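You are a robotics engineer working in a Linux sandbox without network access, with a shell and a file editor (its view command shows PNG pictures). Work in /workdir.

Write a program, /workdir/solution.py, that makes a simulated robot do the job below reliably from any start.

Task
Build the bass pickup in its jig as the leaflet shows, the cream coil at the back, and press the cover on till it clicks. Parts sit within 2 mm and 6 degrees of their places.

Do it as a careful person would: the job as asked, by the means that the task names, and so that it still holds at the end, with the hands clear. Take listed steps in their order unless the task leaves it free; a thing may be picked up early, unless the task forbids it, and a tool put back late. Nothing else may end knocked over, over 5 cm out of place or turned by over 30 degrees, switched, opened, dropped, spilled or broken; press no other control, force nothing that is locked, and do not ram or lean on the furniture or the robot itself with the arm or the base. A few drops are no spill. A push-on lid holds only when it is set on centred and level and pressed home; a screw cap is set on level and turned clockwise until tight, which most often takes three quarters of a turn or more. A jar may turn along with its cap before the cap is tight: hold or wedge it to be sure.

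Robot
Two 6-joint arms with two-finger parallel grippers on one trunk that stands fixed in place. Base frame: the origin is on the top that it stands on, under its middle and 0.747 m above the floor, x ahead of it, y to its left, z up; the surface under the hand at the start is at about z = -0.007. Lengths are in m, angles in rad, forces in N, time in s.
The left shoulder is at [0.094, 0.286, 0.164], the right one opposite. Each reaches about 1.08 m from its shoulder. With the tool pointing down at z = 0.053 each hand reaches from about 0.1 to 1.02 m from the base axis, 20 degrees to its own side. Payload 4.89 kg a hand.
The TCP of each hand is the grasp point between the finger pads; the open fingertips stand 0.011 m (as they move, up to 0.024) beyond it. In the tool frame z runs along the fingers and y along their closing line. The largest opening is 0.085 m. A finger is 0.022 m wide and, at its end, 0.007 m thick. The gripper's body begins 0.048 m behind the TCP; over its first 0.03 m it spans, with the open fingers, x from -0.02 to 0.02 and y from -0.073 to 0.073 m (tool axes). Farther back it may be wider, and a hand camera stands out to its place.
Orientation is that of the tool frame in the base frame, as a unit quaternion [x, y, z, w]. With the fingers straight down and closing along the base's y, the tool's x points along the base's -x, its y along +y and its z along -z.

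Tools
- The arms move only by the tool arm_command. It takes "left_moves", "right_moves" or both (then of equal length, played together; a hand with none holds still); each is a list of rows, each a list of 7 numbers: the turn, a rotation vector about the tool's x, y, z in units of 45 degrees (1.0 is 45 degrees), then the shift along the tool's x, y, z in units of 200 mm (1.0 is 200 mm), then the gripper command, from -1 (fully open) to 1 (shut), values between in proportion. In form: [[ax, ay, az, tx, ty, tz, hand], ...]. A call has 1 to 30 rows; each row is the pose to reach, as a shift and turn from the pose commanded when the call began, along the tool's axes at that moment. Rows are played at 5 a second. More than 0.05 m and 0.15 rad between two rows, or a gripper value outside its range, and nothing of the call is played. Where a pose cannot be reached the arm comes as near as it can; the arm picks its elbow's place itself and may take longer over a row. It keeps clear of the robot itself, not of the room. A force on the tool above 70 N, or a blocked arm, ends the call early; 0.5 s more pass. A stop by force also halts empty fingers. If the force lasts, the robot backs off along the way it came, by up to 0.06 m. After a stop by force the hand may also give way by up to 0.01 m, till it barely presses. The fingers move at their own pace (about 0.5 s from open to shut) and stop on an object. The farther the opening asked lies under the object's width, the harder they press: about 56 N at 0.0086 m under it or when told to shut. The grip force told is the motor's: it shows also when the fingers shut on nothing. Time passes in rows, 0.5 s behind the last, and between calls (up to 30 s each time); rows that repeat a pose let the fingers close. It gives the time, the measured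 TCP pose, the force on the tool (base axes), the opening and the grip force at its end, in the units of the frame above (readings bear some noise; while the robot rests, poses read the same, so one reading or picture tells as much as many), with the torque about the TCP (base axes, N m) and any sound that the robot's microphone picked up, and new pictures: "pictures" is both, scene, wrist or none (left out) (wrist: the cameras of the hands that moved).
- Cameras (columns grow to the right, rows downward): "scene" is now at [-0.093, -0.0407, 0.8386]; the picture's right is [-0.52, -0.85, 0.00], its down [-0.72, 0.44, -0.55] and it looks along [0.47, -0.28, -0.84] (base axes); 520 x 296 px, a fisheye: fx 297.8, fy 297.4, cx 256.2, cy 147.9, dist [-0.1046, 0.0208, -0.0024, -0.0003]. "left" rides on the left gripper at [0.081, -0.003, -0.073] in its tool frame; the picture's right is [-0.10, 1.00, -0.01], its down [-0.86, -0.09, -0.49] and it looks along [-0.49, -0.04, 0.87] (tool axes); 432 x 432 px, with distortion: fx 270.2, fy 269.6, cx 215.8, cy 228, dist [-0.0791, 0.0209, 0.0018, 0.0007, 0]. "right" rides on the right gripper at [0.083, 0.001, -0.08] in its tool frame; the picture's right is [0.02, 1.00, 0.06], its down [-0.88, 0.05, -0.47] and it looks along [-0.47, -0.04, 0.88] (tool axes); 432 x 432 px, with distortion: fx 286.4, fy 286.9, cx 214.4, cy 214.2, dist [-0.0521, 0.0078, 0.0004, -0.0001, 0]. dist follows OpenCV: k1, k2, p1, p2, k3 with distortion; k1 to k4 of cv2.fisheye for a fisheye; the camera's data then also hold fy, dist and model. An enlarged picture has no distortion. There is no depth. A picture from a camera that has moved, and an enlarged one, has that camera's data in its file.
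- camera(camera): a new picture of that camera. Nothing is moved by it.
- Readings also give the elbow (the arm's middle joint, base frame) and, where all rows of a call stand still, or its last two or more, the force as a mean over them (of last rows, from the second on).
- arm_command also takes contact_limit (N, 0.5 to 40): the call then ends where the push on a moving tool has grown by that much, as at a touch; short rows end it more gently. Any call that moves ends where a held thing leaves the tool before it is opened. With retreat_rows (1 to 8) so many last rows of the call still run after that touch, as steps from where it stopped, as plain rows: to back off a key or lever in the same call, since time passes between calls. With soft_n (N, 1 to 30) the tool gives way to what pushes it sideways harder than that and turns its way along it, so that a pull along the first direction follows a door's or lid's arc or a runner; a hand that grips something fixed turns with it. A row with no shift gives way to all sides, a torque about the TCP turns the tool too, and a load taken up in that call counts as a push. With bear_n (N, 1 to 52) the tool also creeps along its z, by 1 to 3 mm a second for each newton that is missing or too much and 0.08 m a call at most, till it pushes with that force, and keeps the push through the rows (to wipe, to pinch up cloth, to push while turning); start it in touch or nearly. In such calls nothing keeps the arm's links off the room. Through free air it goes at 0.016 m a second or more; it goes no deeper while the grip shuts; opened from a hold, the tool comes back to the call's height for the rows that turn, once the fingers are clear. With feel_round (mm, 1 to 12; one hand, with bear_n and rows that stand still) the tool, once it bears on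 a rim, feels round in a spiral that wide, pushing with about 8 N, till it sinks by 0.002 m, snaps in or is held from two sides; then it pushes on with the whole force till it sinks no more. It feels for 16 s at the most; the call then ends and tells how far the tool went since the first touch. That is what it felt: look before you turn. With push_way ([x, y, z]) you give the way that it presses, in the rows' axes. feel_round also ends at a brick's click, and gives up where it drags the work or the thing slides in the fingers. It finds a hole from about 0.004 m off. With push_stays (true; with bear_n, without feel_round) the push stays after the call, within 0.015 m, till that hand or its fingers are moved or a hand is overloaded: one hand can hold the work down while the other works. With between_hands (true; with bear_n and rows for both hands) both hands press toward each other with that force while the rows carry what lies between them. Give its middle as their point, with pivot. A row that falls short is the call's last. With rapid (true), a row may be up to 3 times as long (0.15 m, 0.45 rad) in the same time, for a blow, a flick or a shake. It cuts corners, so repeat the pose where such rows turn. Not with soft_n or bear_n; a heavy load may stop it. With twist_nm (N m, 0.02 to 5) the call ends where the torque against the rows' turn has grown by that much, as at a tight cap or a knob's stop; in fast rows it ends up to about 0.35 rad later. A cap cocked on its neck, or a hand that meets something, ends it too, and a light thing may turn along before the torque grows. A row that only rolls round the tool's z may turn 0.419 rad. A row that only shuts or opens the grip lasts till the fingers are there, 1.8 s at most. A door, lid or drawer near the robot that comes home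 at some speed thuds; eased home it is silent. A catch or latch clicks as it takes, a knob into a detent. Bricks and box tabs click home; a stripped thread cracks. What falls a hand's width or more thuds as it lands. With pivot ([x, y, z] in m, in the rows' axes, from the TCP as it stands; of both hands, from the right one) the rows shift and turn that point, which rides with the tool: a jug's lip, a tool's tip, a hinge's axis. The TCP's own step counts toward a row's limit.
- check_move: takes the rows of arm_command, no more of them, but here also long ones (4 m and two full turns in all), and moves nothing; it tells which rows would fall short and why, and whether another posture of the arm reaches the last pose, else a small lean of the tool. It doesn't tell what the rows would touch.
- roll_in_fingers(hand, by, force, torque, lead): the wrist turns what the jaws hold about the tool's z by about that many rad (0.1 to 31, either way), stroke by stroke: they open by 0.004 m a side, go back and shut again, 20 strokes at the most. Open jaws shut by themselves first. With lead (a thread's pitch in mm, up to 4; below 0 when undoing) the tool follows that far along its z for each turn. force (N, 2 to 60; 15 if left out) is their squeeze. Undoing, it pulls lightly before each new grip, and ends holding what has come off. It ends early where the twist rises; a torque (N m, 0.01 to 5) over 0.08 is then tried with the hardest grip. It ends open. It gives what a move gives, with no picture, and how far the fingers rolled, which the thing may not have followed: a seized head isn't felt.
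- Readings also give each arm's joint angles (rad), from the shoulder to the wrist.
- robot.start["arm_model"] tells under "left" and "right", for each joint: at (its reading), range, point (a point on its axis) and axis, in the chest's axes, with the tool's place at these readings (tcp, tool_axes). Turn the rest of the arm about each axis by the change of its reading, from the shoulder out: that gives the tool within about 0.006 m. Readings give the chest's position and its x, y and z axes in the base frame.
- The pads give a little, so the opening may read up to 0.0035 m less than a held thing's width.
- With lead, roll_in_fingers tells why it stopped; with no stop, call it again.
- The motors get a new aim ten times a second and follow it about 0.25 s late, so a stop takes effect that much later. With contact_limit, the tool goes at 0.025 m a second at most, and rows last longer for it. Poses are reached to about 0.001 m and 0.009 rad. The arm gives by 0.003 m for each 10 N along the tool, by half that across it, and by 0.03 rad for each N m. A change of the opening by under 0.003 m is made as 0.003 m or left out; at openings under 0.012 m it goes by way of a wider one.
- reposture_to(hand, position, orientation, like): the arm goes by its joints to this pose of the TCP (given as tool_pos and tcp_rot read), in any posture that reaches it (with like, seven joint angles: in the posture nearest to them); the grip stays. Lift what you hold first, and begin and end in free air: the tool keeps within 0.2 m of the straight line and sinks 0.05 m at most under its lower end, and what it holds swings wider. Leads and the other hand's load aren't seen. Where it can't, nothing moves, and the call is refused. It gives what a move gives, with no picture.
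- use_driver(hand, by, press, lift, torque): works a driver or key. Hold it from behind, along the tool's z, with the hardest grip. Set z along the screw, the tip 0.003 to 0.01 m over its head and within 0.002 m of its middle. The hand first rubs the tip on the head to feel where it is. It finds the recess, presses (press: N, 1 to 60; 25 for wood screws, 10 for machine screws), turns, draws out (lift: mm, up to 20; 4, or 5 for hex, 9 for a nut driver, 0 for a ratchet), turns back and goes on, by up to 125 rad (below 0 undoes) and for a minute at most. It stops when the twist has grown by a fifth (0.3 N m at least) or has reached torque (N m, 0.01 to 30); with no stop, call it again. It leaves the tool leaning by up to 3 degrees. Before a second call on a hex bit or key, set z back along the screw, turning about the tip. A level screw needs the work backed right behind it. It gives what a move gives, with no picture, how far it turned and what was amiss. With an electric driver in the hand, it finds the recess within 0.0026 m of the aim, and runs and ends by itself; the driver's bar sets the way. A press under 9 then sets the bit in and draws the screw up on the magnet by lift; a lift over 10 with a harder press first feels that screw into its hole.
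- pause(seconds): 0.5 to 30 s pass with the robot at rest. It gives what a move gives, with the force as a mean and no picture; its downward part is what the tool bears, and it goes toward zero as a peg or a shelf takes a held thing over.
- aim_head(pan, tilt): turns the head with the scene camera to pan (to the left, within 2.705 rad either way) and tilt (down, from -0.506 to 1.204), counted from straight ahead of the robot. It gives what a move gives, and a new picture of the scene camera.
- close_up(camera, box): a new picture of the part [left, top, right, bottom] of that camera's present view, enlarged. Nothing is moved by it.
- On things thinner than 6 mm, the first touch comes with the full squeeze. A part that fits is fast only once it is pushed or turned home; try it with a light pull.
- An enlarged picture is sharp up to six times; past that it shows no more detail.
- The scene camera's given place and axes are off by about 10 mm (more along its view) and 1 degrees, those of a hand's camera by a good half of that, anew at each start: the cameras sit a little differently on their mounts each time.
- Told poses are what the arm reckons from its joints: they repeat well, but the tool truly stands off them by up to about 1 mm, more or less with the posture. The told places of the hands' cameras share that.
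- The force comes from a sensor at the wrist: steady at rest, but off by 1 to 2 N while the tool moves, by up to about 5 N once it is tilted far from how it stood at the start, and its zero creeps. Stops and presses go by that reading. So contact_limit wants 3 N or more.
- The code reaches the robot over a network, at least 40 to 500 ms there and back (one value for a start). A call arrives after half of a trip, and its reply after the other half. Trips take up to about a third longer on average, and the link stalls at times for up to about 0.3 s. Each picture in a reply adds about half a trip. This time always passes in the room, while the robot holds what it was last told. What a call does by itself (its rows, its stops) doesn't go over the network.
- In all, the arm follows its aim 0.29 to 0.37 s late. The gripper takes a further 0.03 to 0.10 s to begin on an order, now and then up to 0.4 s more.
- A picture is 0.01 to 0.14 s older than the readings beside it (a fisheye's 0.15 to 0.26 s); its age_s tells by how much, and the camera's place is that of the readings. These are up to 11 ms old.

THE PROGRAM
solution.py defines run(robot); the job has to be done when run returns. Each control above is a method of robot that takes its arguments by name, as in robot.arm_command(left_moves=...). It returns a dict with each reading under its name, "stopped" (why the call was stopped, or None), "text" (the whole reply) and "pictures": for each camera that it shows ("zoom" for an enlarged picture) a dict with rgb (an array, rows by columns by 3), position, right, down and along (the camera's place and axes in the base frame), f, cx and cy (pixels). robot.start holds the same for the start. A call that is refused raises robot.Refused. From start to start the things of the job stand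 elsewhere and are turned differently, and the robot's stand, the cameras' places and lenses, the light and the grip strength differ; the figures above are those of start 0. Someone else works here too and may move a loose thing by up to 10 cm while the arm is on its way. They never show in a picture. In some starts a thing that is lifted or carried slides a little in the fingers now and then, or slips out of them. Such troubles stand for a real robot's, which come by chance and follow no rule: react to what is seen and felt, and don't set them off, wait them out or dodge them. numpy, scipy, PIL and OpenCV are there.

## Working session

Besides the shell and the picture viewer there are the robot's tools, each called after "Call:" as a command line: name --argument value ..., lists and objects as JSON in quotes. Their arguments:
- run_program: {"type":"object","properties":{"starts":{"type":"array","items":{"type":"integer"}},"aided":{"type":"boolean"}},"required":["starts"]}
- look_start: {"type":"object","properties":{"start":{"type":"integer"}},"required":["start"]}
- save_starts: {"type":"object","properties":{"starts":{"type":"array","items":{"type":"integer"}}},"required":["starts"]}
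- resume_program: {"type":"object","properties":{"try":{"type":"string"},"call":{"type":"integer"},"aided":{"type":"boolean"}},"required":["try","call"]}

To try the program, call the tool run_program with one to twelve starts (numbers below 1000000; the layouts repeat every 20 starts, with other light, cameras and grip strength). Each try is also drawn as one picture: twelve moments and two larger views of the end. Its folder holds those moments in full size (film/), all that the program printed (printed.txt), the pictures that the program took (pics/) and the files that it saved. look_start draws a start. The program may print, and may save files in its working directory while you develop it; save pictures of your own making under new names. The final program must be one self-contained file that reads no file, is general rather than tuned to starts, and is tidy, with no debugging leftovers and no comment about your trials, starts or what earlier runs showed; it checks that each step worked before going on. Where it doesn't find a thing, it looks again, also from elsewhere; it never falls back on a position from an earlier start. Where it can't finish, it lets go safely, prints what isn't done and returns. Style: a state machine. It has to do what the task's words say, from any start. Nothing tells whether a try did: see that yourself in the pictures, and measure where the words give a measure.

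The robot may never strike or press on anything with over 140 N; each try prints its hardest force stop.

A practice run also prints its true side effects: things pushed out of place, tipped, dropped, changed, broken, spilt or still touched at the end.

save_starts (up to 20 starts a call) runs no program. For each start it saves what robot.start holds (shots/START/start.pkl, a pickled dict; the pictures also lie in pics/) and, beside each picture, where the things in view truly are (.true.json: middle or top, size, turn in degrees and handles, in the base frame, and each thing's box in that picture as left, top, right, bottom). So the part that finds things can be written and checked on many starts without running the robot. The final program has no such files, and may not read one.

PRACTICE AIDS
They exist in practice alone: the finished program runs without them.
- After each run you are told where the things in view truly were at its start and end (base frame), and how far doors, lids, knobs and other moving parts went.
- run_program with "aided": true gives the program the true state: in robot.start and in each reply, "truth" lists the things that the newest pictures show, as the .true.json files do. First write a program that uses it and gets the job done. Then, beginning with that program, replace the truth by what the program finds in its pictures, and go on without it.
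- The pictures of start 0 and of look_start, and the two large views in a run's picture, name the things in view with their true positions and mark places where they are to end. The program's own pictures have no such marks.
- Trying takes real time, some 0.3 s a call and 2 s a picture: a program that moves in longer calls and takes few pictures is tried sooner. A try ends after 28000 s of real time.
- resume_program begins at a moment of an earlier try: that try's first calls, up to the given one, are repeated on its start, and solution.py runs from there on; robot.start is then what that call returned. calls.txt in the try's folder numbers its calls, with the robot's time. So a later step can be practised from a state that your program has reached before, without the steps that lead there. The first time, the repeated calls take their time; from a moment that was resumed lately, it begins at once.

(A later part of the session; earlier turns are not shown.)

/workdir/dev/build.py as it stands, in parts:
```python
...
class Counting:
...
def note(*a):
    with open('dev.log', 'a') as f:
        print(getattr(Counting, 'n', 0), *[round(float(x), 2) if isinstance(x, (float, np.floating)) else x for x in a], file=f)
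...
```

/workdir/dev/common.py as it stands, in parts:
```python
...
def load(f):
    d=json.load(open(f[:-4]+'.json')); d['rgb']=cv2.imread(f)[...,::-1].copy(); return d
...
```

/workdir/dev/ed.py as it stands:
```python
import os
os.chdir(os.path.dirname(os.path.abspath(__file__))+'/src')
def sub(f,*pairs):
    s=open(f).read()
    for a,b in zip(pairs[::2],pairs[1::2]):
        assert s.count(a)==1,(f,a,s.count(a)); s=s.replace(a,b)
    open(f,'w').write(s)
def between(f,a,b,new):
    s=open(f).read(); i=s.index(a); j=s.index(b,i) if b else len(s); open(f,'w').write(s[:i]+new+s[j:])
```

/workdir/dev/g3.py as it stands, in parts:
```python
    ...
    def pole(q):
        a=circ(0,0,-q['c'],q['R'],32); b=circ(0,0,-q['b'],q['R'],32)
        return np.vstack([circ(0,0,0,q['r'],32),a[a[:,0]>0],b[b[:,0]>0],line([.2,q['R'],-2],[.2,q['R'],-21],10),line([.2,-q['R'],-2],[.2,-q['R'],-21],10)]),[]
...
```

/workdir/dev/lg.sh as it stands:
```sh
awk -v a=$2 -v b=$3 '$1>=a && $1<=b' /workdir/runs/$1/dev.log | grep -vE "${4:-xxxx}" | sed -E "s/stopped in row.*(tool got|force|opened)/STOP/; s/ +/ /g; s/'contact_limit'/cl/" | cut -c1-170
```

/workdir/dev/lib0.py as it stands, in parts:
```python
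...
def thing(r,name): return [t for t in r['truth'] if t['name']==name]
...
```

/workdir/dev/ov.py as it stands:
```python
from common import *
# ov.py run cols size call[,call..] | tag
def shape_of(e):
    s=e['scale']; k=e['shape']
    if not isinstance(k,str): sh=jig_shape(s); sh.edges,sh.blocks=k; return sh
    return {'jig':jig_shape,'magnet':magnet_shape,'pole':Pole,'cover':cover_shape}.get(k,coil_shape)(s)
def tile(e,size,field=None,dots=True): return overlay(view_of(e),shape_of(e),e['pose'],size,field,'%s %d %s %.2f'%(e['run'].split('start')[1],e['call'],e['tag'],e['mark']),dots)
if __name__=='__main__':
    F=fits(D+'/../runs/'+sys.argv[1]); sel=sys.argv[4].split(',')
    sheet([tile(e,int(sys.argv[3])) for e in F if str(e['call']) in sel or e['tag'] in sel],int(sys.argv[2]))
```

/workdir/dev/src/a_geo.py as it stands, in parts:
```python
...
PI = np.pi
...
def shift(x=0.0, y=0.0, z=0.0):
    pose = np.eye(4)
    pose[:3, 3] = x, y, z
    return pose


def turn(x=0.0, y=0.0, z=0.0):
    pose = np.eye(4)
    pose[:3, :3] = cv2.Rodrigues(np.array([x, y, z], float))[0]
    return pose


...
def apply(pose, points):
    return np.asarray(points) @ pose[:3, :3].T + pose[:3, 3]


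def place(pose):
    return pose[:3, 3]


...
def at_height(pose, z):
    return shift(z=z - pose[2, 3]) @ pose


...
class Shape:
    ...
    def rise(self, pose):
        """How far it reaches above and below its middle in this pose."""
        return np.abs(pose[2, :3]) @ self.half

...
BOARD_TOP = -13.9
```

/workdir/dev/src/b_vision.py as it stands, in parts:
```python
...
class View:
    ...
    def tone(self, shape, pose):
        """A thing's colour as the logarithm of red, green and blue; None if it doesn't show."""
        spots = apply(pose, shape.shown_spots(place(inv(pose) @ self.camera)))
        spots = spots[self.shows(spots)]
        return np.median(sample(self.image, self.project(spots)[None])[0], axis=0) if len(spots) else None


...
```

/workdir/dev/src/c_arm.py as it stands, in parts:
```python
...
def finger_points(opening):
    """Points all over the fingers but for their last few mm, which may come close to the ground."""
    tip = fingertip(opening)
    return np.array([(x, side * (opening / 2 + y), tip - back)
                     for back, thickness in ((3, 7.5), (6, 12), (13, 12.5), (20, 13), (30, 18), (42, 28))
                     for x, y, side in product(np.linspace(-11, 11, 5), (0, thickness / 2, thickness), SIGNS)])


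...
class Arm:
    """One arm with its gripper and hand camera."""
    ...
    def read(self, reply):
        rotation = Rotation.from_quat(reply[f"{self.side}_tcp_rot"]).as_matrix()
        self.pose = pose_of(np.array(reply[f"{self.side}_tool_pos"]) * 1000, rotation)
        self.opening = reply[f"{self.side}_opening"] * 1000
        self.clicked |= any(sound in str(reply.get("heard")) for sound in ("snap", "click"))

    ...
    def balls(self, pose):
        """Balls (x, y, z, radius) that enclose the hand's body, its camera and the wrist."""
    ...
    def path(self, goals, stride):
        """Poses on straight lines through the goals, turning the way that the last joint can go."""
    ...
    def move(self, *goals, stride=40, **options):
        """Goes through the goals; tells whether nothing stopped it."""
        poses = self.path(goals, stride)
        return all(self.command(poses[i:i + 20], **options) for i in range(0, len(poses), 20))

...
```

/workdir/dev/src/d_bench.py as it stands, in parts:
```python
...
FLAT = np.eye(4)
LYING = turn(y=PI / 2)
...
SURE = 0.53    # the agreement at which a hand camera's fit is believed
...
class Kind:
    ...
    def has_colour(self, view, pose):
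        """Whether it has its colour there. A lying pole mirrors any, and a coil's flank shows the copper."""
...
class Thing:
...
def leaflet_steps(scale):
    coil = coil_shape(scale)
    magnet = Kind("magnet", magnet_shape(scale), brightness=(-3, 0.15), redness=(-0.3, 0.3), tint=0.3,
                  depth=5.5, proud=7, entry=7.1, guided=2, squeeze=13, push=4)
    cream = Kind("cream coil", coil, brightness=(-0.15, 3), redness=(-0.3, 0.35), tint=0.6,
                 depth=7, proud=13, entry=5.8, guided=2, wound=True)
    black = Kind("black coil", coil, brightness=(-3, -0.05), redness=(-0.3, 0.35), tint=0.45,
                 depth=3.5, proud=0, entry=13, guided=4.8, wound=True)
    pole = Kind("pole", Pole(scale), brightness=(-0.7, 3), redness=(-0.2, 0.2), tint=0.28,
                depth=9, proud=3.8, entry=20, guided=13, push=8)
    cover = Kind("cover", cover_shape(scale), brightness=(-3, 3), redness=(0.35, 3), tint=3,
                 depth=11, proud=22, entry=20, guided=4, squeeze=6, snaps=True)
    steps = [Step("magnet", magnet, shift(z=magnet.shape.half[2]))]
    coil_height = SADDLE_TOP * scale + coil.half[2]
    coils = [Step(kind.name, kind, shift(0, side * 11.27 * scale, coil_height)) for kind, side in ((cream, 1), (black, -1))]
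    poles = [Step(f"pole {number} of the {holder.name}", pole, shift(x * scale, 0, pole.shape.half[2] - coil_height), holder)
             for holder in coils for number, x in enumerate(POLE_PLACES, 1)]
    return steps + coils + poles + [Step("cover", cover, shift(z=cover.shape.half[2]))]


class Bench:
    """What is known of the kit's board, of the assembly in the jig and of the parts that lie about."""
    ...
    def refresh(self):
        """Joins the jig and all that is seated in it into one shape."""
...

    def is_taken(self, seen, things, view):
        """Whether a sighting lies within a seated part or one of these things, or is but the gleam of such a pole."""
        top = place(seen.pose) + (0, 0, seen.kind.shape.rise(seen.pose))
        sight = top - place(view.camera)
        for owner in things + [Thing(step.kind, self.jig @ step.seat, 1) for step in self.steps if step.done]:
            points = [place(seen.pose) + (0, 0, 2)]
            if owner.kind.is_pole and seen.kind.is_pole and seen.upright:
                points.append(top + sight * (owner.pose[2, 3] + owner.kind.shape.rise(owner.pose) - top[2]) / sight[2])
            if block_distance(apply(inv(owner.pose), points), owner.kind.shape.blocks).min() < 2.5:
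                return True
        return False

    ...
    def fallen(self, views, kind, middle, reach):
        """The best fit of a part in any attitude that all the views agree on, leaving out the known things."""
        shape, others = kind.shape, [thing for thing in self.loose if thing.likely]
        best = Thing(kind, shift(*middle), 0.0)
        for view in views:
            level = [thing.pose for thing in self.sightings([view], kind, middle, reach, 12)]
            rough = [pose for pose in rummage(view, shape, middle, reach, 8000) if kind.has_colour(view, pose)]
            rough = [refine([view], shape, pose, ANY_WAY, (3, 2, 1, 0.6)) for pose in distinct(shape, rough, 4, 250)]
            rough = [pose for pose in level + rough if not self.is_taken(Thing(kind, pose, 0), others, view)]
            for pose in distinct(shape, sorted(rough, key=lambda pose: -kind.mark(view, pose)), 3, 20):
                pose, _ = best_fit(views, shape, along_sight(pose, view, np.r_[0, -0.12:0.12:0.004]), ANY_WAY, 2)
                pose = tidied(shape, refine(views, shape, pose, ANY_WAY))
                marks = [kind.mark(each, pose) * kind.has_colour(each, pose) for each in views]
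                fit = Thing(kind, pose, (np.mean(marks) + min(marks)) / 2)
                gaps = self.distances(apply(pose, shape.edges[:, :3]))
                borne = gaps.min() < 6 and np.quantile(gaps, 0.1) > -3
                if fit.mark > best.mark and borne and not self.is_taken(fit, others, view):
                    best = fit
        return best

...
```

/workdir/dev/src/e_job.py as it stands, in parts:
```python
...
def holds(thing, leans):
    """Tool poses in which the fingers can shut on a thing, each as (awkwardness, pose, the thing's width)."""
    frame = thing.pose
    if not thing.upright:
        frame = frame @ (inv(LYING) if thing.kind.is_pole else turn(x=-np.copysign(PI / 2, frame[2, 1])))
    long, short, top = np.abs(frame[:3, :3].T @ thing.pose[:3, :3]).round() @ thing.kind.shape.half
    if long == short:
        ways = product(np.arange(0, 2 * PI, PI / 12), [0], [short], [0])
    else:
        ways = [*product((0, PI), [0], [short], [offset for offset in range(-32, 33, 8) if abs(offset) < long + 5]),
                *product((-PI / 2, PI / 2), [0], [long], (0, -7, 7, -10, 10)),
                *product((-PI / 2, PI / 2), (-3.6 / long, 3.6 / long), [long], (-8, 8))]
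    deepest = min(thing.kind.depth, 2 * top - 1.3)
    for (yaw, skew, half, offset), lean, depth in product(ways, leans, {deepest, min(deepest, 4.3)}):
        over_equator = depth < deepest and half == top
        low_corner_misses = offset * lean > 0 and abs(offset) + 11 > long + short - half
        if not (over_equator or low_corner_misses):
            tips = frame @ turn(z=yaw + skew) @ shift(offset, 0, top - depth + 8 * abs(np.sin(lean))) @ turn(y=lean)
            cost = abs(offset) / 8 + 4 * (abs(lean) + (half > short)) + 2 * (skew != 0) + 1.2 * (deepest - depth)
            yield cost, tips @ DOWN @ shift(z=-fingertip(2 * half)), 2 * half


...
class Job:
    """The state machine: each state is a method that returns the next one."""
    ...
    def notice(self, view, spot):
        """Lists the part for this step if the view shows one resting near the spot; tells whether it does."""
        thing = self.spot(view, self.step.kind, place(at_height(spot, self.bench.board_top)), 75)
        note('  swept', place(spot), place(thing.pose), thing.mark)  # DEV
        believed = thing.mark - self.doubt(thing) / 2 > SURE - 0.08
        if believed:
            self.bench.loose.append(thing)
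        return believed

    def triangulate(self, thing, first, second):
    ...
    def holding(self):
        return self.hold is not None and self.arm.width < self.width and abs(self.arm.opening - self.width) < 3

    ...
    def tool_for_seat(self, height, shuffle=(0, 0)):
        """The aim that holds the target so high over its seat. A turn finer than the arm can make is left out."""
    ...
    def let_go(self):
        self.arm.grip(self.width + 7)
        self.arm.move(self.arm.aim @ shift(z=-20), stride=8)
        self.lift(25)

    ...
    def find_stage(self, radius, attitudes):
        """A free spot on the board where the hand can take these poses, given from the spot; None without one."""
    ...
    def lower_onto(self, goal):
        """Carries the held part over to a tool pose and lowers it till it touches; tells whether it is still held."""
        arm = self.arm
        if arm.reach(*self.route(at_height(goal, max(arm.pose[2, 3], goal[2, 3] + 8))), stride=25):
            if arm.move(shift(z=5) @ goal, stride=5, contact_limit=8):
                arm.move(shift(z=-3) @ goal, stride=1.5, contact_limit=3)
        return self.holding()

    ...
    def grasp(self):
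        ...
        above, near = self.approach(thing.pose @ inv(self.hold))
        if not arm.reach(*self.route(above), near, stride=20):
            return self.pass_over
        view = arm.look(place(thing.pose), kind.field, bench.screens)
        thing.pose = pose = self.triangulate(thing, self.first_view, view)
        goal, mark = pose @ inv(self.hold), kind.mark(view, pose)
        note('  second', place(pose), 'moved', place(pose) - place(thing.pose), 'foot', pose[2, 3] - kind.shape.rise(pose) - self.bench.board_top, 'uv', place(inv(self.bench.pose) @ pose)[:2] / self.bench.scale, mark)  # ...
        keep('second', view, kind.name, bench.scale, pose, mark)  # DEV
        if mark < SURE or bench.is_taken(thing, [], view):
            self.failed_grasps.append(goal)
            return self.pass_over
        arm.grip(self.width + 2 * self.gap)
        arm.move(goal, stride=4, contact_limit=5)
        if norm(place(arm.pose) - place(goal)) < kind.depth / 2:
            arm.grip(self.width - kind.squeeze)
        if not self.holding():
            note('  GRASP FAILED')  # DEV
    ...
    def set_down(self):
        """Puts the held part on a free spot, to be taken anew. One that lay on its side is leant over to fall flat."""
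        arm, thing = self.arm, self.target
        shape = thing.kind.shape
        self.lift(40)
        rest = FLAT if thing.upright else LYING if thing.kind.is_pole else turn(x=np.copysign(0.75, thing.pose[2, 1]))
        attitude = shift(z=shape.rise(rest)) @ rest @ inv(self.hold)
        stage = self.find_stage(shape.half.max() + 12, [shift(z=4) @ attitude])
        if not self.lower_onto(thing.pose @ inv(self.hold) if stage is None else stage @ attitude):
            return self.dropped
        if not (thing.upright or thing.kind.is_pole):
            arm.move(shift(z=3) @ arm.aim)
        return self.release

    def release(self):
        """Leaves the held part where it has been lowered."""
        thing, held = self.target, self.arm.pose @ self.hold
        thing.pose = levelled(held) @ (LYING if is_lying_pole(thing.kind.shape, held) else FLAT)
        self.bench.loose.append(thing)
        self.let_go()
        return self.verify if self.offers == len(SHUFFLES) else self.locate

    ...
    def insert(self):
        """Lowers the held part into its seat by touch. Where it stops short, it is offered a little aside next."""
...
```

```bash
cd /workdir/dev; cat > /tmp/e.py <<'E'
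import sys; sys.path.insert(0,'/workdir/dev')
from ed import *
between('e_job.py','''        for step in bench.steps:
            if step.kind.is_pole:
                step.done = step''','''        bench.refresh()
        return self.choose

    def dropped''','''        tones = {step: view.tone(step.kind.shape, bench.jig @ step.seat) for step in bench.steps if step.kind.is_pole}
        warmths = {step: tone[0] - tone[2] for step, tone in tones.items() if tone is not None}
        for step, warmth in warmths.items():    # an empty hole shows copper or brass
            step.done = warmth < np.median(list(warmths.values())) + 0.19 and step.kind.has_colour(view, bench.jig @ step.seat)
            note('  review', step.done, tones[step] - view.brightness, 'MISSING' * (not step.done))  # DEV
''')
E
python /tmp/e.py; cat > x5.py <<'E'

class Clumsy(Job):
    rng=None; drops=Counter()
    def carry(self):
        arm,b,t=self.arm,self.bench,self.target
        if self.rng is None: self.rng=np.random.default_rng(int(abs(arm.correction[0,3])*1000))
        self.drops[self.step]+=1
        if self.drops[self.step]>1:
            return Job.carry(self)
        g=self.tool_for_seat(t.kind.entry+14); g=at_height(g,max(g[2,3],arm.pose[2,3]))
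        back=place(arm.pose)-place(g); back[2]=0; back/=norm(back); d=self.rng.choice([3,8,15,25,40,60,80])
        g=shift(*back*d)@g
        arm.move(shift(*back*12)@g,stride=25)
        if self.holding():
            arm.width=self.width+12; arm.move(g,stride=5)
        note('  INJECTED',d)
        return self.dropped
def run(robot):
    Clumsy(Counting(robot)).run()
E
python build.py x5.py
cat > ev2.sh <<'E'
for d in /workdir/runs/$1_start*; do echo "== $(basename $d) $(tail -1 $d/printed.txt | cut -c1-60)"; grep -v "cmd " $d/dev.log | grep -E "INJECTED|FALLEN|FAILED|REFUSED|REFUSAL|MISSING|accept|pass_over|survey|sweep|stand_up|set_down|PRESSED|dropped|SLID" | sed -E 's/ +/ /g; s/STATE ([a-z_]+).*/\1/; s/inserted.*REFUSED/R/; s/(FALLEN \[[^]]*\]) \[.* ([^ ]+) ?\]/\1 \2/; s/\.[0-9]+ +(-?[0-9]+)\.[0-9]* +(-?[0-9]+)\.[0-9]* *\]/ \1 \2]/; s/INJECTED/I/; s/ False//' | awk '{printf "%s|", $0} /accept/{print ""}' | cut -c1-${2:-420}; echo; done
E
```

```text
1756 lines
```

Call:
run_program --starts '[24,25,27]'

```text
start 24: the program ran to its end; ended at 729 s after 415 calls; force stops 0; side effects: none; picture: runs/019_start24/film.png
truly, at the start (base frame, m): bar magnet middle [0.136, 0.219, 0.013], turned -84.0 degrees; cream coil middle [0.198, 0.225, 0.01], turned -84.0 degrees; black coil middle [0.259, 0.231, 0.01], turned -84.0 degrees; pole piece middle [0.333, -0.098, 0.015], turned 8.0 degrees; pickup cover middle [0.331, 0.038, 0.015], turned 174.0 degrees; pickup leaflet middle [0.539, 0.077, 0.124], turned -84.0 degrees; blue band t-shirt middle [0.612, 0.476, 0.033], its own corners (two of the hem, then the upper outer ends) [[0.592, 0.587, -0.007], [0.636, 0.462, -0.007], [0.48, 0.556, -0.007], [0.667, 0.554, -0.007]], the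 middle of its top edge [0.594, 0.348, -0.005], 13% lying open
truly, at the end (base frame, m): bar magnet middle [0.221, 0.046, 0.021], turned -84.0 degrees; cream coil middle [0.182, 0.227, 0.014], turned -177.0 degrees; black coil middle [0.259, 0.231, 0.01], turned -84.0 degrees; pickup cover middle [0.331, 0.038, 0.015], turned 174.0 degrees
Not done: cream coil, black coil, pole 1 of the cream coil, pole 2 of the cream coil, pole 3 of the cream coil, pole 4 of the cream coil, pole 1 of the black coil, pole 2 of the black coil, pole 3 of the black coil, pole 4 of the black coil, cover

start 25: the program ran to its end; ended at 1423 s after 875 calls; force stops 0; side effects: none; picture: runs/019_start25/film.png
truly, at the start (base frame, m): bar magnet middle [0.218, 0.118, 0.014], turned -84.0 degrees; cream coil middle [0.288, 0.056, 0.011], turned 90.0 degrees; black coil middle [0.393, 0.067, 0.011], turned -57.0 degrees; pole piece middle [0.446, -0.154, 0.016], turned -13.0 degrees; pickup cover middle [0.456, -0.018, 0.016], turned -73.0 degrees; pickup leaflet middle [0.626, -0.01, 0.125], turned -83.0 degrees; pickup kit board middle [0.346, -0.048, 0.006], turned -84.0 degrees; pickup base plate middle [0.304, -0.053, 0.023], turned -84.0 degrees; blue band t-shirt middle [0.689, 0.383, 0.035], its own corners (two of the hem, then the upper outer ends) [[0.668, 0.493, -0.005], [0.714, 0.369, -0.006], [0.556, 0.462, -0.006], [0.744, 0.462, -0.006]], the middle of its top edge [0.673, 0.255, -0.004], 13% lying open
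truly, at the end (base frame, m): cream coil middle [0.315, -0.051, 0.032], turned 96.0 degrees; black coil middle [0.293, -0.054, 0.032], turned -84.0 degrees; pole piece middle [0.292, -0.044, 0.03], turned -118.0 degrees; pole piece middle [0.314, -0.042, 0.03], turned 36.0 degrees; pole piece middle [0.29, -0.027, 0.03], turned 85.0 degrees; pole piece middle [0.316, -0.059, 0.03], turned 39.0 degrees; pole piece middle [0.312, -0.024, 0.03], turned -29.0 degrees; pole piece middle [0.294, -0.063, 0.03], turned -25.0 degrees; pole piece middle [0.318, -0.077, 0.03], turned -98.0 degrees; pole piece middle [0.296, -0.08, 0.03], turned -8.0 degrees; pickup cover middle [0.304, -0.052, 0.03], turned -84.0 degrees; pickup base plate middle [0.304, -0.052, 0.023], turned -84.0 degrees; pickup kit board middle [0.346, -0.048, 0.006], turned -84.0 degrees; pickup leaflet middle [0.626, -0.01, 0.125], turned -83.0 degrees
The pickup is built and its cover has clicked home.

start 27: the program ran to its end; ended at 2620 s after 1488 calls; force stops 1, the hardest at 70 N; side effects: none; picture: runs/019_start27/film.png
truly, at the start (base frame, m): bar magnet middle [0.273, 0.193, 0.016], turned -95.0 degrees; cream coil middle [0.334, 0.187, 0.012], turned -95.0 degrees; black coil middle [0.391, 0.13, 0.012], turned -55.0 degrees; pickup cover middle [0.462, 0.041, 0.018], turned 3.0 degrees; pickup leaflet middle [0.64, -0.021, 0.127], turned -95.0 degrees; pickup kit board middle [0.364, 0.005, 0.008], turned -95.0 degrees; blue band t-shirt middle [0.788, 0.357, 0.036], its own corners (two of the hem, then the upper outer ends) [[0.79, 0.469, -0.004], [0.809, 0.338, -0.004], [0.674, 0.461, -0.004], [0.857, 0.422, -0.004]], the middle of its top edge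 [0.746, 0.234, -0.002], 13% lying open; pickup base plate middle [0.322, 0.009, 0.025], turned -95.0 degrees
truly, at the end (base frame, m): cream coil middle [0.333, 0.008, 0.034], turned -96.0 degrees; black coil middle [0.311, 0.01, 0.034], turned -95.0 degrees; pole piece middle [0.311, 0.001, 0.031], turned 48.0 degrees; pole piece middle [0.333, -0.001, 0.031], turned -33.0 degrees; pole piece middle [0.308, -0.016, 0.031], turned 28.0 degrees; pole piece middle [0.33, -0.018, 0.031], turned 29.0 degrees; pole piece middle [0.312, 0.019, 0.031], turned 141.0 degrees; pole piece middle [0.314, 0.037, 0.031], turned 76.0 degrees; pole piece middle [0.336, 0.034, 0.031], turned 51.0 degrees; pole piece middle [0.334, 0.017, 0.031], turned 163.0 degrees; pickup cover middle [0.322, 0.009, 0.031], turned -95.0 degrees; pickup base plate middle [0.322, 0.009, 0.025], turned -95.0 degrees; pickup kit board middle [0.364, 0.005, 0.008], turned -95.0 degrees; pickup leaflet middle [0.64, -0.021, 0.127], turned -95.0 degrees
The pickup is built and its cover has clicked home.
```

```bash
cd /workdir/dev; sh ev2.sh 019
```

```text
== 019_start24 Not done: cream coil, black coil, pole 1 of the cream coil, 
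57 I 3|57 dropped|65 FALLEN [-14 -3 8] 0.99 0.79|90 PRESSED -0.73|92 accept|
105 I 40|105 dropped|113 FALLEN [-58 -11 12] 0. 0.54|121 set_down|133 pass_over|133 survey|144 survey|151 survey|167 FALLEN [-62 -99 -21] 1. 0.12|171 pass_over|177 FALLEN [-24 -35 -7] 0.98 0.12|184 pass_over|185 survey|203 FALLEN [-4 9 13] 0.92 0.34|207 pass_over|207 survey|282 pass_over|289 PRESSED -3.04|290 survey|300 sweep|345 pass_over|345 sweep|393 pass_over|393 sweep|

== 019_start25 The pickup is built and its cover has clicked home.
57 I 8|57 dropped|65 FALLEN [-18 6 9] 0.88 0.75|73 set_down|109 PRESSED -0.95|111 accept|
124 I 25|124 dropped|132 FALLEN [-36 1 16] 0.97 0.68|147 R|150 R|158 R|161 R|169 R|181 PRESSED -0.24|182 accept|
195 I 8|195 dropped|203 FALLEN [-15 2 26] 1. 0.67|223 accept|
236 I 8|236 dropped|244 FALLEN [-11 -1 32] 1. 0.77|267 PRESSED -0.86|268 accept|
281 I 60|281 dropped|289 FALLEN [ 80 36 -10] 0. 0.71|296 stand_up|336 accept|
349 I 60|349 dropped|357 FALLEN [65 60 -1] 0.93 0.68|367 SLID|367 set_down|385 stand_up|425 accept|
438 I 3|438 dropped|446 FALLEN [59 67 -9] 0. 0.63|453 set_down|472 stand_up|512 accept|
561 I 60|561 dropped|569 FALLEN [ 38 -41 8] 1. 0.92|592 PRESSED -0.97|593 accept|
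606 I 60|606 dropped|614 FALLEN [ 17 -68 -10] 0. 0.71|621 stand_up|664 PRESSED -1.07|665 accept|
678 I 80|678 dropped|686 FALLEN [93 51 -6] 0.1 0.7|689 pass_over|690 survey|726 accept|
737 stand_up|747 SLID|766 I 15|766 dropped|774 FALLEN [ 87 9 -10] 0. 0.68|781 stand_up|821 accept|
837 I 60|837 dropped|845 FALLEN [-8 72 -3] 1. 0.7|872 PRESSED -0.56 True|873 accept|

== 019_start27 The pickup is built and its cover has clicked home.
57 I 60|57 dropped|65 FALLEN [-70 -64 -8] 1. 0.72|68 pass_over|69 survey|91 GRASP FAILED|105 set_down|141 PRESSED -0.54|143 accept|
156 I 25|156 dropped|164 FALLEN [-36 4 17] 0.95 0.69|185 accept|
195 GRASP FAILED|211 I 15|211 dropped|219 FALLEN [-20 -8 19] 0.32 0.71|222 pass_over|222 survey|297 pass_over|297 survey|342 pass_over|342 survey|358 pass_over|358 survey|374 pass_over|380 FALLEN [-20 -8 20] 0.34 0.68|383 pass_over|383 survey|402 FALLEN [-20 -8 19] -0.32 0.73|405 pass_over|405 survey|423 FALLEN [-20 -8 19] 0.33 0.69|426 pass_over|426 survey|446 pass_over|452 FALLEN [-20 -8 18] 0.34 0.69|455 pass_over
897 I 80|897 dropped|905 FALLEN [91 -9 -9] 0.13 0.74|913 stand_up|923 SLID|953 accept|
966 I 15|966 dropped|974 FALLEN [ 44 -15 0] 0. 0.34|978 pass_over|1005 PRESSED -0.62|1006 accept|
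1019 I 25|1019 dropped|1027 FALLEN [-25 71 -11] 0. 0.66|1034 stand_up|1074 accept|
1113 I 40|1113 dropped|1121 FALLEN [ 88 -20 -11] 0. 0.72|1128 stand_up|1162 R|1165 R|1177 PRESSED -0.96|1178 accept|
1191 I 3|1191 dropped|1199 FALLEN [-13 -4 32] 1. 0.69|1202 pass_over|1202 survey|1231 SLID|1242 accept|
1261 I 60|1261 dropped|1269 FALLEN [ 61 -29 9] 1. 0.92|1292 PRESSED -0.86|1293 accept|
1306 I 80|1306 dropped|1314 FALLEN [ 77 -63 -1] 1. 0.77|1328 R|1336 R|1339 R|1342 R|1350 R|1353 R|1356 R|1359 R|1367 R|1370 R|1373 R|1376 R|1377 set_down|1389 accept|
1402 I 60|1402 dropped|1410 FALLEN [ -0 -77 -2] 1. 0.75|1433 PRESSED -0.86|1434 accept|
1450 I 60|1450 dropped|1458 FALLEN [-22 71 -1] 1. 0.86|1485 PRESSED -0.56 True|1486 accept|
```

```bash
cd /workdir/dev; sh lg.sh 019_start24 113 134 | cut -c1-140; echo; sh lg.sh 019_start27 192 196| cut -c1-140;  sh lg.sh 019_start27 219 222 cmd; grep -n "70 N\|above 70\|too high\|blocked" ../runs/019_start27/dev.log | cut -c1-300;  grep "stopped" ../runs/019_start27/dev.log | grep -v "as much as was asked\|left the tool" | sed -E 's/ +/ /g' | cut -c1-260; python ov.py 019_start24 4 380 113,116,133; cp ../pics/m.png /tmp/1.png;  python ov.py 019_start27 4 380 68,89,192,219,222,974,1202;  python -c "
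import cv2,numpy as np
cv2.imwrite('../pics/m.png',np.vstack([cv2.imread('/tmp/1.png'),cv2.imread('../pics/m.png')]))"
```

```text
113 FALLEN [-58.66 -11.54 12.57] [-0.04 -1. 0. ] 0.54
113 STATE grasp cream coil
114 plan right cost 0.09 gap 5 yaw 93.5 lean 0.47 refused 0
115 cmd r 14 [201.6 129.1 80.7] err [ 0.04 0.06 -0.02 0.08 1.77 0.82] F [-0.1, 0.4, 0.4] open 36.7 0.0 t 226.4
116 second [203.17 102.95 29.58] moved [0. 0. 0.] foot -2.99 uv [-58.65 -11.4 ] 0.55
117 cmd r 3 [201.6 129. 80.8] err [ 0.16 0.04 -0.05 -1.25 0.18 0.41] F [0.0, 0.4, 0.3] open 22.7 0.1 t 228.1
118 cmd r 8 [202.1 116.4 54.5] err [ 0.15 0.18 -0.2 0.94 -2.42 2.92] F [-0.4, 0.3, 0.7] open 22.7 0.1 {cl: 5} t 230.4
119 cmd r 3 [202. 116.5 54.6] err [ 0.06 0.21 -0.28 0.94 -2.42 2.92] F [-0.5, 0.0, 0.8] open 13.2 24.9 t 231.8
120 cmd r 3 [202.1 119.3 59.5] err [-0.03 -0.07 0.63 -0.39 -3.83 2.58] F [0.1, 0.4, -0.6] open 13.2 24.9 {cl: 8} t 233.1
121 cmd r 4 [202. 119.1 105.9] err [ 0.54 0.06 -0.16 0.43 3.42 4.2 ] F [-0.1, 0.5, -0.4] open 13.2 24.9 t 234.6
121 STATE set_down cream coil
122 stage [182.79 222.51 3.61] 5.64 0
123 cmd r 18 [184.3 201.9 105.6] err [ 0.42 -0.1 0.33 1.21 -3.24 -0.03] F [0.8, 0.6, 0.1] open 13.2 24.6 t 239.0
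124 cmd r 14 [184.8 201.9 40.5] err [-0.08 0.42 -0.22 1.21 -3.24 -0.03] F [0.4, 0.8, 0.3] open 13.2 25.5 {cl: 8} t 242.5
125 cmd r 6 [184.7 201.6 35. ] err [ 0.04 2.05 -2.14 1.12 -1.41 0.77] F [0.0, 0.4, 1.4] open 13.2 25.4 {cl: 3} STOP t 244.3
126 cmd r 1 [184.8 201.9 38.1] err [-0.09 0.18 0.05 3.05 -3.15 0.01] F [0.3, 0.3, -0.3] open 13.2 25.3 t 245.2
126 STATE release cream coil
127 cmd r 3 [184.8 201.9 38. ] err [-0.07 0.07 0.1 3.05 -3.15 0.01] F [0.1, 0.2, 0.1] open 20.0 0.1 t 246.7
128 cmd r 3 [186.2 187.2 51.7] err [-0.06 0.03 -0.04 3.05 -3.15 0.01] F [0.0, 1.3, 0.1] open 20.0 0.0 t 248.0
129 cmd r 2 [186.2 187.2 74.8] err [-0.05 0.14 -0.14 3.05 -3.15 0.01] F [0.4, 0.6, -0.2] open 20.0 0.0 t 249.1
129 STATE locate cream coil
130 plan right cost 0.22 gap 5 yaw 5.39 lean -0.0 refused 0
132 cmd r 6 [227.9 226.8 117.9] err [-0.14 -0.04 -0.14 2.09 -1.9 -3.91] F [-0.1, -0.4, -0.3] open 66.8 0.1 t 251.2
133 first [ 0. 0. -6.54] True 0.0
133 STATE pass_over cream coil
133 STATE choose cream coil
133 STATE survey cream coil
134 cmd r 7 [227.2 226.2 359.8] err [ 0.65 -0.56 0.2 -0.02 -3.8 -3.52] F [0.4, 0.2, -0.4] open 66.8 0.0 t 253.9

192 tri -0.25 0.74 0.73
192 tilt [ 0.14 0.07 -0.3 11.82 -2.22 0.27] 0.74 
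192 second [390.94 129.23 12.02] moved [0. 0. 0.] foot -0.04 uv [-127.1 57.73] 0.72
193 cmd r 3 [387.1 135.8 65.1] err [ 0.35 -0.12 -0.18 1.77 -1.3 4.07] F [0.0, -0.2, -0.1] open 30.8 0.0 t 329.1
194 cmd r 7 [386.9 135.2 40.2] err [ 0.82 -0.08 -0.61 2.14 -1.93 3.35] F [0.6, -0.1, -0.1] open 30.8 0.0 {cl: 5} t 331.3
195 cmd r 3 [387.1 135.5 42.5] err [ 0.42 -0.39 -2.71 4.84 -1.09 3.35] F [-0.6, -1.3, 2.9] open 10.3 0.1 STOP on the tool passed its limit a
195 GRASP FAILED
196 cmd r 3 [387.2 135.7 41.9] err [-0.11 -0.19 0.6 0. 0. -0. ] F [0.4, -0.1, 1.0] open 28.4 0.2 t 333.8
219 FALLEN [-20.81 -8.71 19.57] [-0.11 -0.94 0.32] 0.71
219 STATE grasp black coil
220 plan right cost 3.52 gap 5 yaw 77.6 lean -0.2 refused 0
222 second [314.82 30.61 38.55] moved [0. 0. 0.] foot 13.19 uv [-21.12 -8.84] 0.47
222 STATE pass_over black coil
222 STATE survey black coil
240:195   cmd r 3 [387.1 135.5  42.5] err [ 0.42 -0.39 -2.71  4.84 -1.09  3.35] F [-0.6, -1.3, 2.9] open 10.3 0.1  stopped in row 2 (right hand): the force on the tool passed its limit at 70 N (the readings are from after the stop); the commanded pose is now the measured one  t 332.3
195 cmd r 3 [387.1 135.5 42.5] err [ 0.42 -0.39 -2.71 4.84 -1.09 3.35] F [-0.6, -1.3, 2.9] open 10.3 0.1 stopped in row 2 (right hand): the force on the tool passed its limit at 70 N (the readings are from after the stop); the commanded pose is now the measure
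```

View /workdir/pics/m.png

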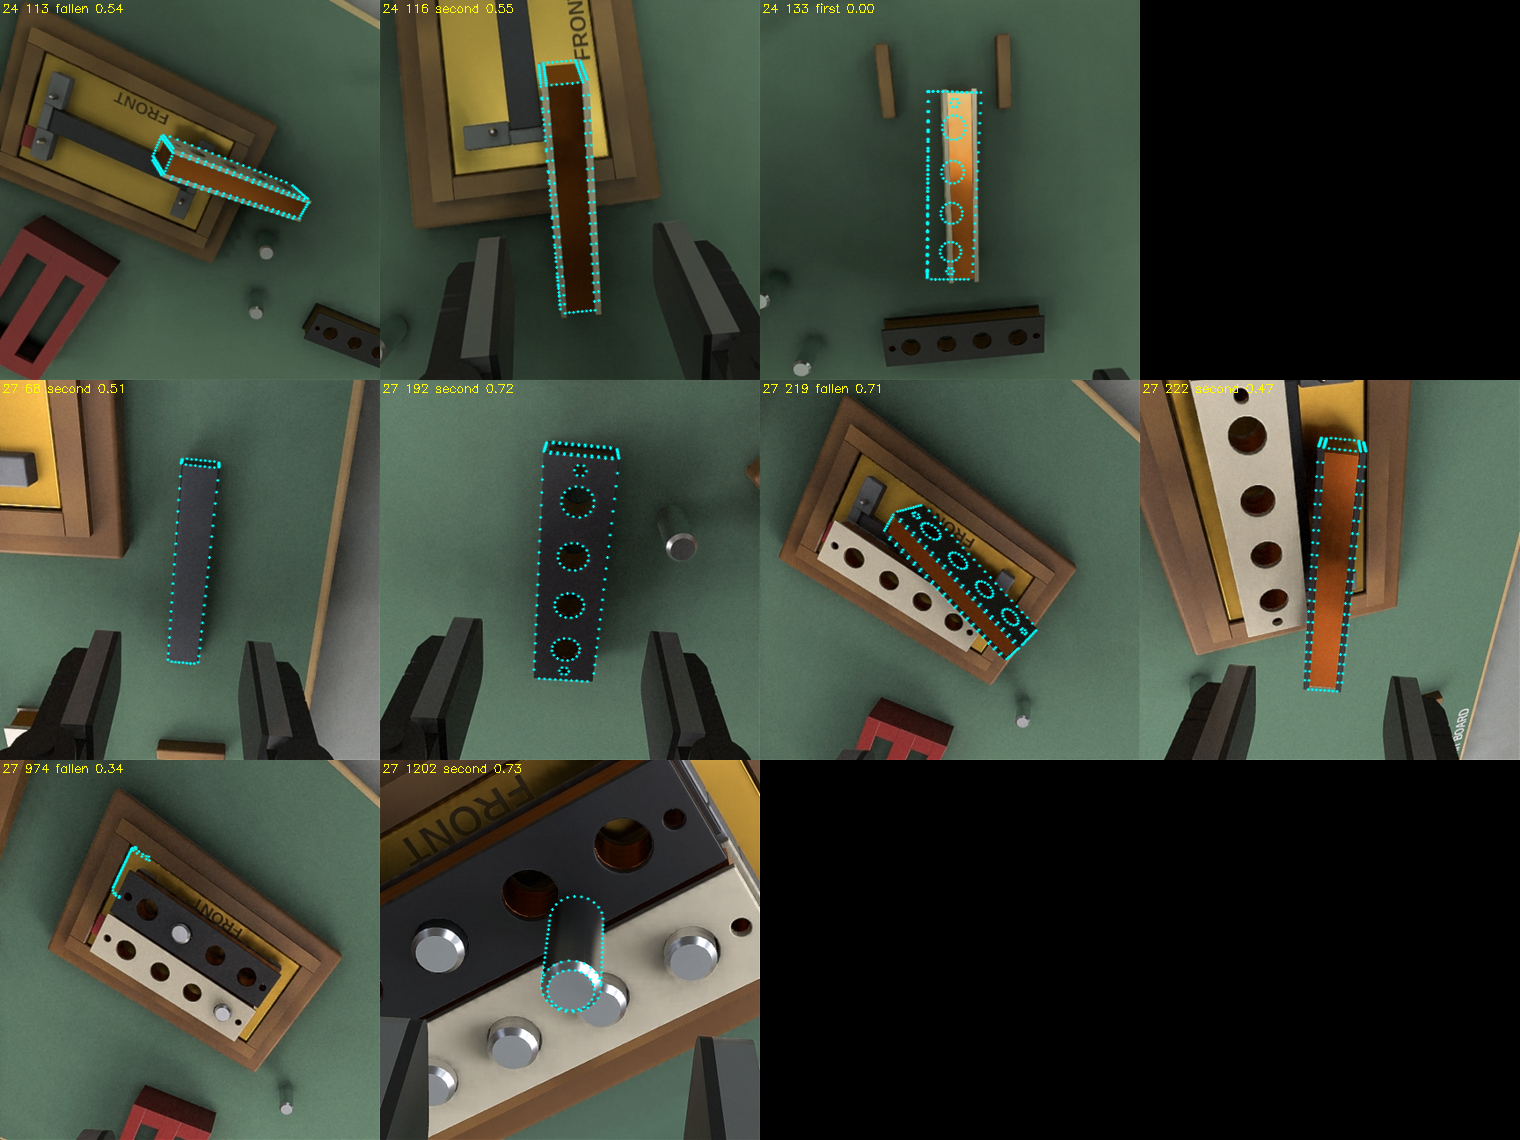

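```bash
cd /workdir/dev; cat > u8.py <<'E'
import glob,re,numpy as np
for run in sorted(glob.glob('../runs/01[0-9]*'))+sorted(glob.glob('../runs/02[0-9]*')):
    try: L=open(run+'/dev.log').read().splitlines()
    except: continue
    sc=[float(l.split('scale')[1].split()[0])/100 for l in L if 'CAL' in l]
    for i,l in enumerate(L):
        if 'STATE grasp black' in l:
            B=L[i:i+14]; s=[k for k,x in enumerate(B) if 'second' in x]
            if not s or 'foot' not in B[s[0]] or abs(float(B[s[0]].split('foot')[1].split()[0]))>1: continue
            f=lambda x:[np.array(m.replace(',',' ').split(),float) for m in re.findall(r'\[([-\d .,]+)\]',x)]
            z=f(B[s[0]])[0][2]+6.5*sc[0]; c=B[s[0]+2:s[0]+4]
            if not all('cmd' in x for x in c): continue
            ins=[x for x in L[i:i+40] if 'inserted' in x][:1]
            print(run[8:],'depth %.1f -> %.1f'%tuple(z-f(x)[0][2]+24.6 for x in c),f(c[1])[2],c[1].split('open')[1][:10],ins and f(ins[0])[0])
E
python u8.py
```

```text
011_start0 depth 3.3 -> 3.2 [ 0.5 -1.   1. ]  20.8 43.3 [-0.3   0.4   3.19]
011_start2 depth 3.4 -> 3.3 [ 0.5 -0.8  0.5]  21.6 42.7 [0.32 0.09 3.42]
011_start3 depth 3.2 -> 3.2 [-0.2 -0.3  0.5]  21.2 51.5 [-0.01 -0.15  3.41]
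013_start1 depth 3.4 -> 3.4 [-0.5 -0.1  0.8]  21.6 22.2 [-0.21 -0.16  3.14]
013_start4 depth 3.4 -> 3.2 [ 0.  -0.6  0.6]  21.6 64.6 []
013_start4 depth 3.8 -> 3.7 [0.5 0.1 0.4]  21.6 63.8 [ 0.24 -0.18  3.43]
013_start5 depth 3.1 -> 3.0 [ 0.1 -0.1 -0.1]  21.2 89.5 [ 0.44 -0.14  2.56]
013_start6 depth 3.6 -> 3.8 [0.2 0.2 0.3]  22.1 77.9 [ 0.05 -0.09  3.84]
013_start7 depth 3.1 -> 3.1 [-0.1  0.4  0.3]  21.1 73.3 [-0.21  0.2   3.09]
013_start8 depth 3.5 -> 3.4 [-0.2 -0.3  0.4]  22.1 28.0 [0.43 0.31 3.2 ]
013_start9 depth 3.9 -> 3.9 [0.1 0.  0.4]  21.6 47.7 [-0.37  0.13  3.32]
014_start22 depth 3.6 -> 3.4 [-0.2 -1.2  1.5]  21.5 56.3 []
014_start26 depth 3.6 -> 3.5 [-0.6  0.  -0.4]  22.0 73.2 []
014_start28 depth 3.7 -> 3.3 [-0.1 -1.   0.7]  22.1 49.3 []
014_start4 depth 3.9 -> 3.6 [-0.1 -0.3  0.4]  21.3 64.7 []
016_start5 depth 3.7 -> 3.8 [ 0.1 -0.3  0.2]  21.2 90.0 [0.05 0.07 3.29]
017_start1 depth 3.1 -> 3.1 [ 0.  -0.4  1.1]  21.3 22.8 [-0.07 -0.06  3.1 ]
017_start43 depth 3.5 -> 3.5 [-0.8 -0.3  0.5]  21.1 87.6 [ 0.07 -0.04  3.59]
017_start46 depth 3.7 -> 3.5 [ 0.2 -0.9  0.7]  22.0 79.4 [-0.02 -0.03  3.1 ]
018_start22 depth 3.8 -> 3.5 [-0.7  0.   1. ]  21.5 56.9 []
018_start22 depth -1.1 -> -1.2 [-0.2  0.1  0.2]  13.5 60.9 []
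018_start22 depth 3.3 -> 3.4 [0.6 0.  0. ]  21.5 59.0 [0.16 0.19 3.39]
019_start25 depth 3.7 -> 3.7 [0.5 0.7 0.5]  21.2 80.4 []
019_start27 depth 2.9 -> 0.6 [-0.6 -1.3  2.9]  10.3 0.1  []
019_start27 depth 3.5 -> 3.3 [ 0.6  1.  -0.1]  21.1 74.2 []
019_start27 depth 3.4 -> 3.3 [ 0.6  0.2 -0.7]  20.9 74.4 [-0.17  0.22  3.06]
```

```bash
cd /workdir/dev; cat > /tmp/e.py <<'E'
import sys; sys.path.insert(0,'/workdir/dev')
from ed import *
sub('d_bench.py','depth=3.5, proud=0, entry=13, guided=4.8','depth=4.1, proud=0, entry=13, guided=5.1',
'''    def is_taken(self, seen, things, view):
        """Whether a sighting lies within a seated part or one of these things, or is but the gleam of such a pole."""
        top = place(seen.pose) + (0, 0, seen.kind.shape.rise(seen.pose))
        sight = top - place(view.camera)
''','''    def is_taken(self, seen, things=(), view=None):
        """Whether a sighting lies within a seated part or one of these things, or is but such a pole's gleam in the view."""
        top = place(seen.pose) + (0, 0, seen.kind.shape.rise(seen.pose))
''','for owner in things + [Thing(step.kind, self.jig @ step.seat, 1) for step in self.steps if step.done]:',
'for owner in *things, *(Thing(step.kind, self.jig @ step.seat, 1) for step in self.steps if step.done):',
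'''            if owner.kind.is_pole and seen.kind.is_pole and seen.upright:
''','''            if view and owner.kind.is_pole and seen.kind.is_pole and seen.upright:
                sight = top - place(view.camera)
''',
'if not self.is_taken(Thing(kind, pose, 0), others, view)]','if not self.is_taken(Thing(kind, pose, 0), others)]',
'borne and not self.is_taken(fit, others, view)','borne and not self.is_taken(fit, others)')
sub('e_job.py','if mark < SURE or bench.is_taken(thing, [], view):','if mark < SURE - 0.13 * thing.askew or bench.is_taken(thing):',
'''    deepest = min(thing.kind.depth, 2 * top - 1.3)
''','''    deepest = min(thing.kind.depth, 2 * top - 1.3 if thing.upright or thing.kind.is_pole else 0.65 * top)
''',
'''        if not (thing.upright or thing.kind.is_pole):
            arm.move(shift(z=3) @ arm.aim)
''','',
'''        arm, thing = self.arm, self.target
        shape = thing.kind.shape
''','''        thing, shape = self.target, self.target.kind.shape
''','np.copysign(0.75, thing','np.copysign(0.7, thing',
'''        self.bench.loose.append(thing)
        self.let_go()
''','''        thing.mark, self.last_seen = 1.0, held
        self.bench.loose.append(thing)
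        self.let_go()
''')
E
python /tmp/e.py; cat > u9.py <<'E'
from common import *
import pickle
st=pickle.load(open(glob.glob('../shots/*/start.pkl')[0],'rb'))
class R: start=st
a=Arm(R,'right'); b=Bench(shift(300,0,20)@turn(z=-PI/2),1.0)
for s in (0,1,2,11):
    k=b.steps[s].kind; t=Thing(k,b.pose@shift(-120,100,BOARD_TOP+k.shape.half[1])@turn(x=PI/2),1)
    c,p,w=min(holds(t,[0]),key=lambda h:h[0]); hold=inv(p)@t.pose
    for r in (.6,.7,.75):
        rest=turn(x=r); T=b.pose@shift(-150,60,BOARD_TOP+k.shape.rise(rest))@rest@inv(hold)
        print(k.name,r,'fingers',[round(apply(T,finger_points(w+d))[:,2].min()-b.board_top,1) for d in (0,8)],'balls',(a.balls(T)[:,2]-a.balls(T)[:,3]-b.board_top).round())
E
python u9.py
```

```text
magnet 0.6 fingers [-2.2, -5.6] balls [ 71. -15.  31.  49.  78.  93.  36. 163. 163.]
magnet 0.7 fingers [-0.4, -3.6] balls [ 75.  -5.  41.  62.  96. 114.  45. 177. 177.]
magnet 0.75 fingers [0.5, -2.5] balls [ 76.  -0.  45.  69. 104. 124.  50. 184. 184.]
cream coil 0.6 fingers [1.5, -1.8] balls [ 77.  -9.  37.  55.  85.  99.  42. 170. 170.]
cream coil 0.7 fingers [3.9, 0.7] balls [ 81.   2.  47.  69. 102. 121.  52. 184. 184.]
cream coil 0.75 fingers [5.0, 2.0] balls [ 83.   7.  52.  75. 111. 131.  57. 190. 190.]
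black coil 0.6 fingers [3.1, -0.3] balls [ 79.  -7.  38.  57.  86. 100.  44. 171. 171.]
black coil 0.7 fingers [5.6, 2.5] balls [ 83.   3.  49.  71. 104. 123.  54. 186. 186.]
black coil 0.75 fingers [6.9, 3.9] balls [ 85.   8.  54.  77. 113. 133.  58. 192. 192.]
cover 0.6 fingers [15.6, 12.6] balls [ 96.  10.  55.  74. 103. 117.  60. 188. 188.]
cover 0.7 fingers [19.9, 17.3] balls [101.  22.  67.  89. 122. 141.  72. 204. 204.]
cover 0.75 fingers [22.0, 19.5] balls [104.  27.  73.  96. 132. 152.  77. 211. 211.]
```

```bash
cd /workdir/dev; sh lg.sh 019_start27 84 125 "tri|tilt" | cut -c1-120 | grep -v "cmd r [0-9]* .*0.[01] t"; grep -n "def set_down" -A 13 src/e_job.py
```

```text
85 first [-0.98 -0.22 0.59] True 0.78
85 STATE grasp magnet
86 plan right cost 4.22 gap 5 yaw -9.66 lean 0.0 refused 0
88 second [262.45 86.2 11.55] moved [0. 0. 0.] foot 2.39 uv [-71.63 -66.59] 0.69
90 cmd r 7 [262.7 86.1 26.1] err [-0.25 -0.05 -0.55 -2.35 -2.66 -0.56] F [0.6, -0.2, 0.3] open 81.2 0.0 {cl: 5} t 181.8
91 cmd r 3 [263.1 85.9 31.5] err [-0.58 -0.17 -5.76 -4.51 -4.49 -0.39] F [-1.3, -2.8, 14.3] open 59.2 4.8 t 183.5
91 GRASP FAILED
94 STATE locate magnet
95 plan right cost 4.09 gap 5 yaw 80.34 lean 0.0 refused 0
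98 first [ 2.36 2.79 -3.31] True 0.84
98 STATE grasp magnet
99 plan right cost 5.4 gap 5 yaw 80.17 lean 0.0 refused 0
101 second [264.57 88.71 9.15] moved [0. 0. 0.] foot -0.02 uv [-74.35 -64.72] 0.75
103 cmd r 7 [268.9 112.4 31.8] err [-0.07 -0.14 -0.06 -1.99 5.48 -3.44] F [-0.2, -0.3, -0.3] open 21.1 0.1 {cl: 5} t 198
104 cmd r 3 [268.9 112.4 31.8] err [-0.05 -0.1 -0.04 -2.24 2.66 -3.45] F [0.0, -0.5, -0.2] open 11.2 75.6 t 200.1
105 cmd r 4 [268.7 112.2 77.3] err [ 0.18 0.06 0.5 -1.99 5.48 -3.44] F [0.6, 0.5, -0.7] open 11.2 75.5 t 201.6
105 STATE set_down magnet
106 cmd r 1 [268.8 112.3 91.7] err [ 0.01 -0.04 -0.15 -2.24 2.66 -3.45] F [-0.5, 0.8, -1.0] open 11.2 75.7 t 202.5
107 stage [411.47 211.11 5.55] 54.47 0
108 cmd r 20 [425.3 230.9 90.8] err [-0.07 0.24 0.9 -3.66 4.46 -3.51] F [0.3, -0.7, -1.3] open 11.2 76.1 t 207.3
109 cmd r 11 [425.5 230.7 36.6] err [-0.02 -0.04 0.21 -3.66 4.45 -0.81] F [0.0, 0.0, -0.6] open 11.2 75.5 {cl: 8} t 210.
110 cmd r 6 [425.7 231. 32. ] err [-0.38 -0.02 -3.19 -3.66 4.45 -2.59] F [0.6, 0.1, 0.5] open 11.2 75.7 {cl: 3} STOP t 2
110 STATE release magnet
113 STATE locate magnet
114 plan right cost 1.11 gap 5 yaw 54.61 lean -0.0 refused 0
117 first [ 0.45 0.09 -1.89] True 0.81
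117 STATE grasp magnet
118 plan right cost 3.0 gap 5 yaw 54.38 lean -0.0 refused 0
120 second [411.9 211.31 9.15] moved [0. 0. 0.] foot -0.03 uv [-211.22 70.74] 0.84
122 cmd r 7 [412.2 211.1 31.1] err [ 0.01 -0.36 0.65 -2.37 4.57 0.68] F [0.4, 0.1, -0.3] open 20.9 0.1 {cl: 5} t 224.6
123 cmd r 3 [412.2 211.1 31.3] err [ 0.01 -0.27 0.28 -2.37 4.57 0.68] F [0.0, 0.4, -0.3] open 11.2 76.3 t 226.1
124 cmd r 4 [411.8 211.1 77. ] err [ 0.24 0.06 0.3 -1.5 7.26 -1.1 ] F [0.2, 0.3, -1.0] open 11.2 75.2 t 227.6
124 STATE carry magnet
125 cmd r 9 [322.1 9. 77.4] err [-0.22 -0.53 -0.4 0.41 3.9 1.03] F [0.1, -0.3, -0.8] open 11.2 75.5 t 230.2
610:    def set_down(self):
611-        """Puts the held part on a free spot, to be taken anew. One that lay on its side is leant over to fall flat."""
612-        thing, shape = self.target, self.target.kind.shape
613-        self.lift(40)
614-        rest = FLAT if thing.upright else LYING if thing.kind.is_pole else turn(x=np.copysign(0.7, thing.pose[2, 1]))
615-        attitude = shift(z=shape.rise(rest)) @ rest @ inv(self.hold)
616-        stage = self.find_stage(shape.half.max() + 12, [shift(z=4) @ attitude])
617-        if not self.lower_onto(thing.pose @ inv(self.hold) if stage is None else stage @ attitude):
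618-            return self.dropped
619-        return self.release
620-
621-    def release(self):
622-        """Leaves the held part where it has been lowered."""
623-        thing, held = self.target, self.arm.pose @ self.hold
```

```bash
cd /workdir/dev; cat > /tmp/e.py <<'E'
import sys; sys.path.insert(0,'/workdir/dev')
from ed import *
between('e_job.py','        rest = FLAT if thing.upright else LYING','    def release(','''        goal, rests = thing.pose @ inv(self.hold), [FLAT if thing.upright else LYING]
        if not (thing.upright or thing.kind.is_pole):
            rests = [turn(x=np.copysign(roll, thing.pose[2, 1])) for roll in (0.7, 0.85)]
        for rest in rests:
            attitude = shift(z=shape.rise(rest)) @ rest @ inv(self.hold)
            stage = self.find_stage(shape.half.max() + 12, [shift(z=4) @ attitude])
            if stage is not None:
                goal = stage @ attitude
                break
        return self.release if self.lower_onto(goal) else self.dropped

''')
E
python /tmp/e.py; python build.py x5.py
```

```text
1758 lines
```

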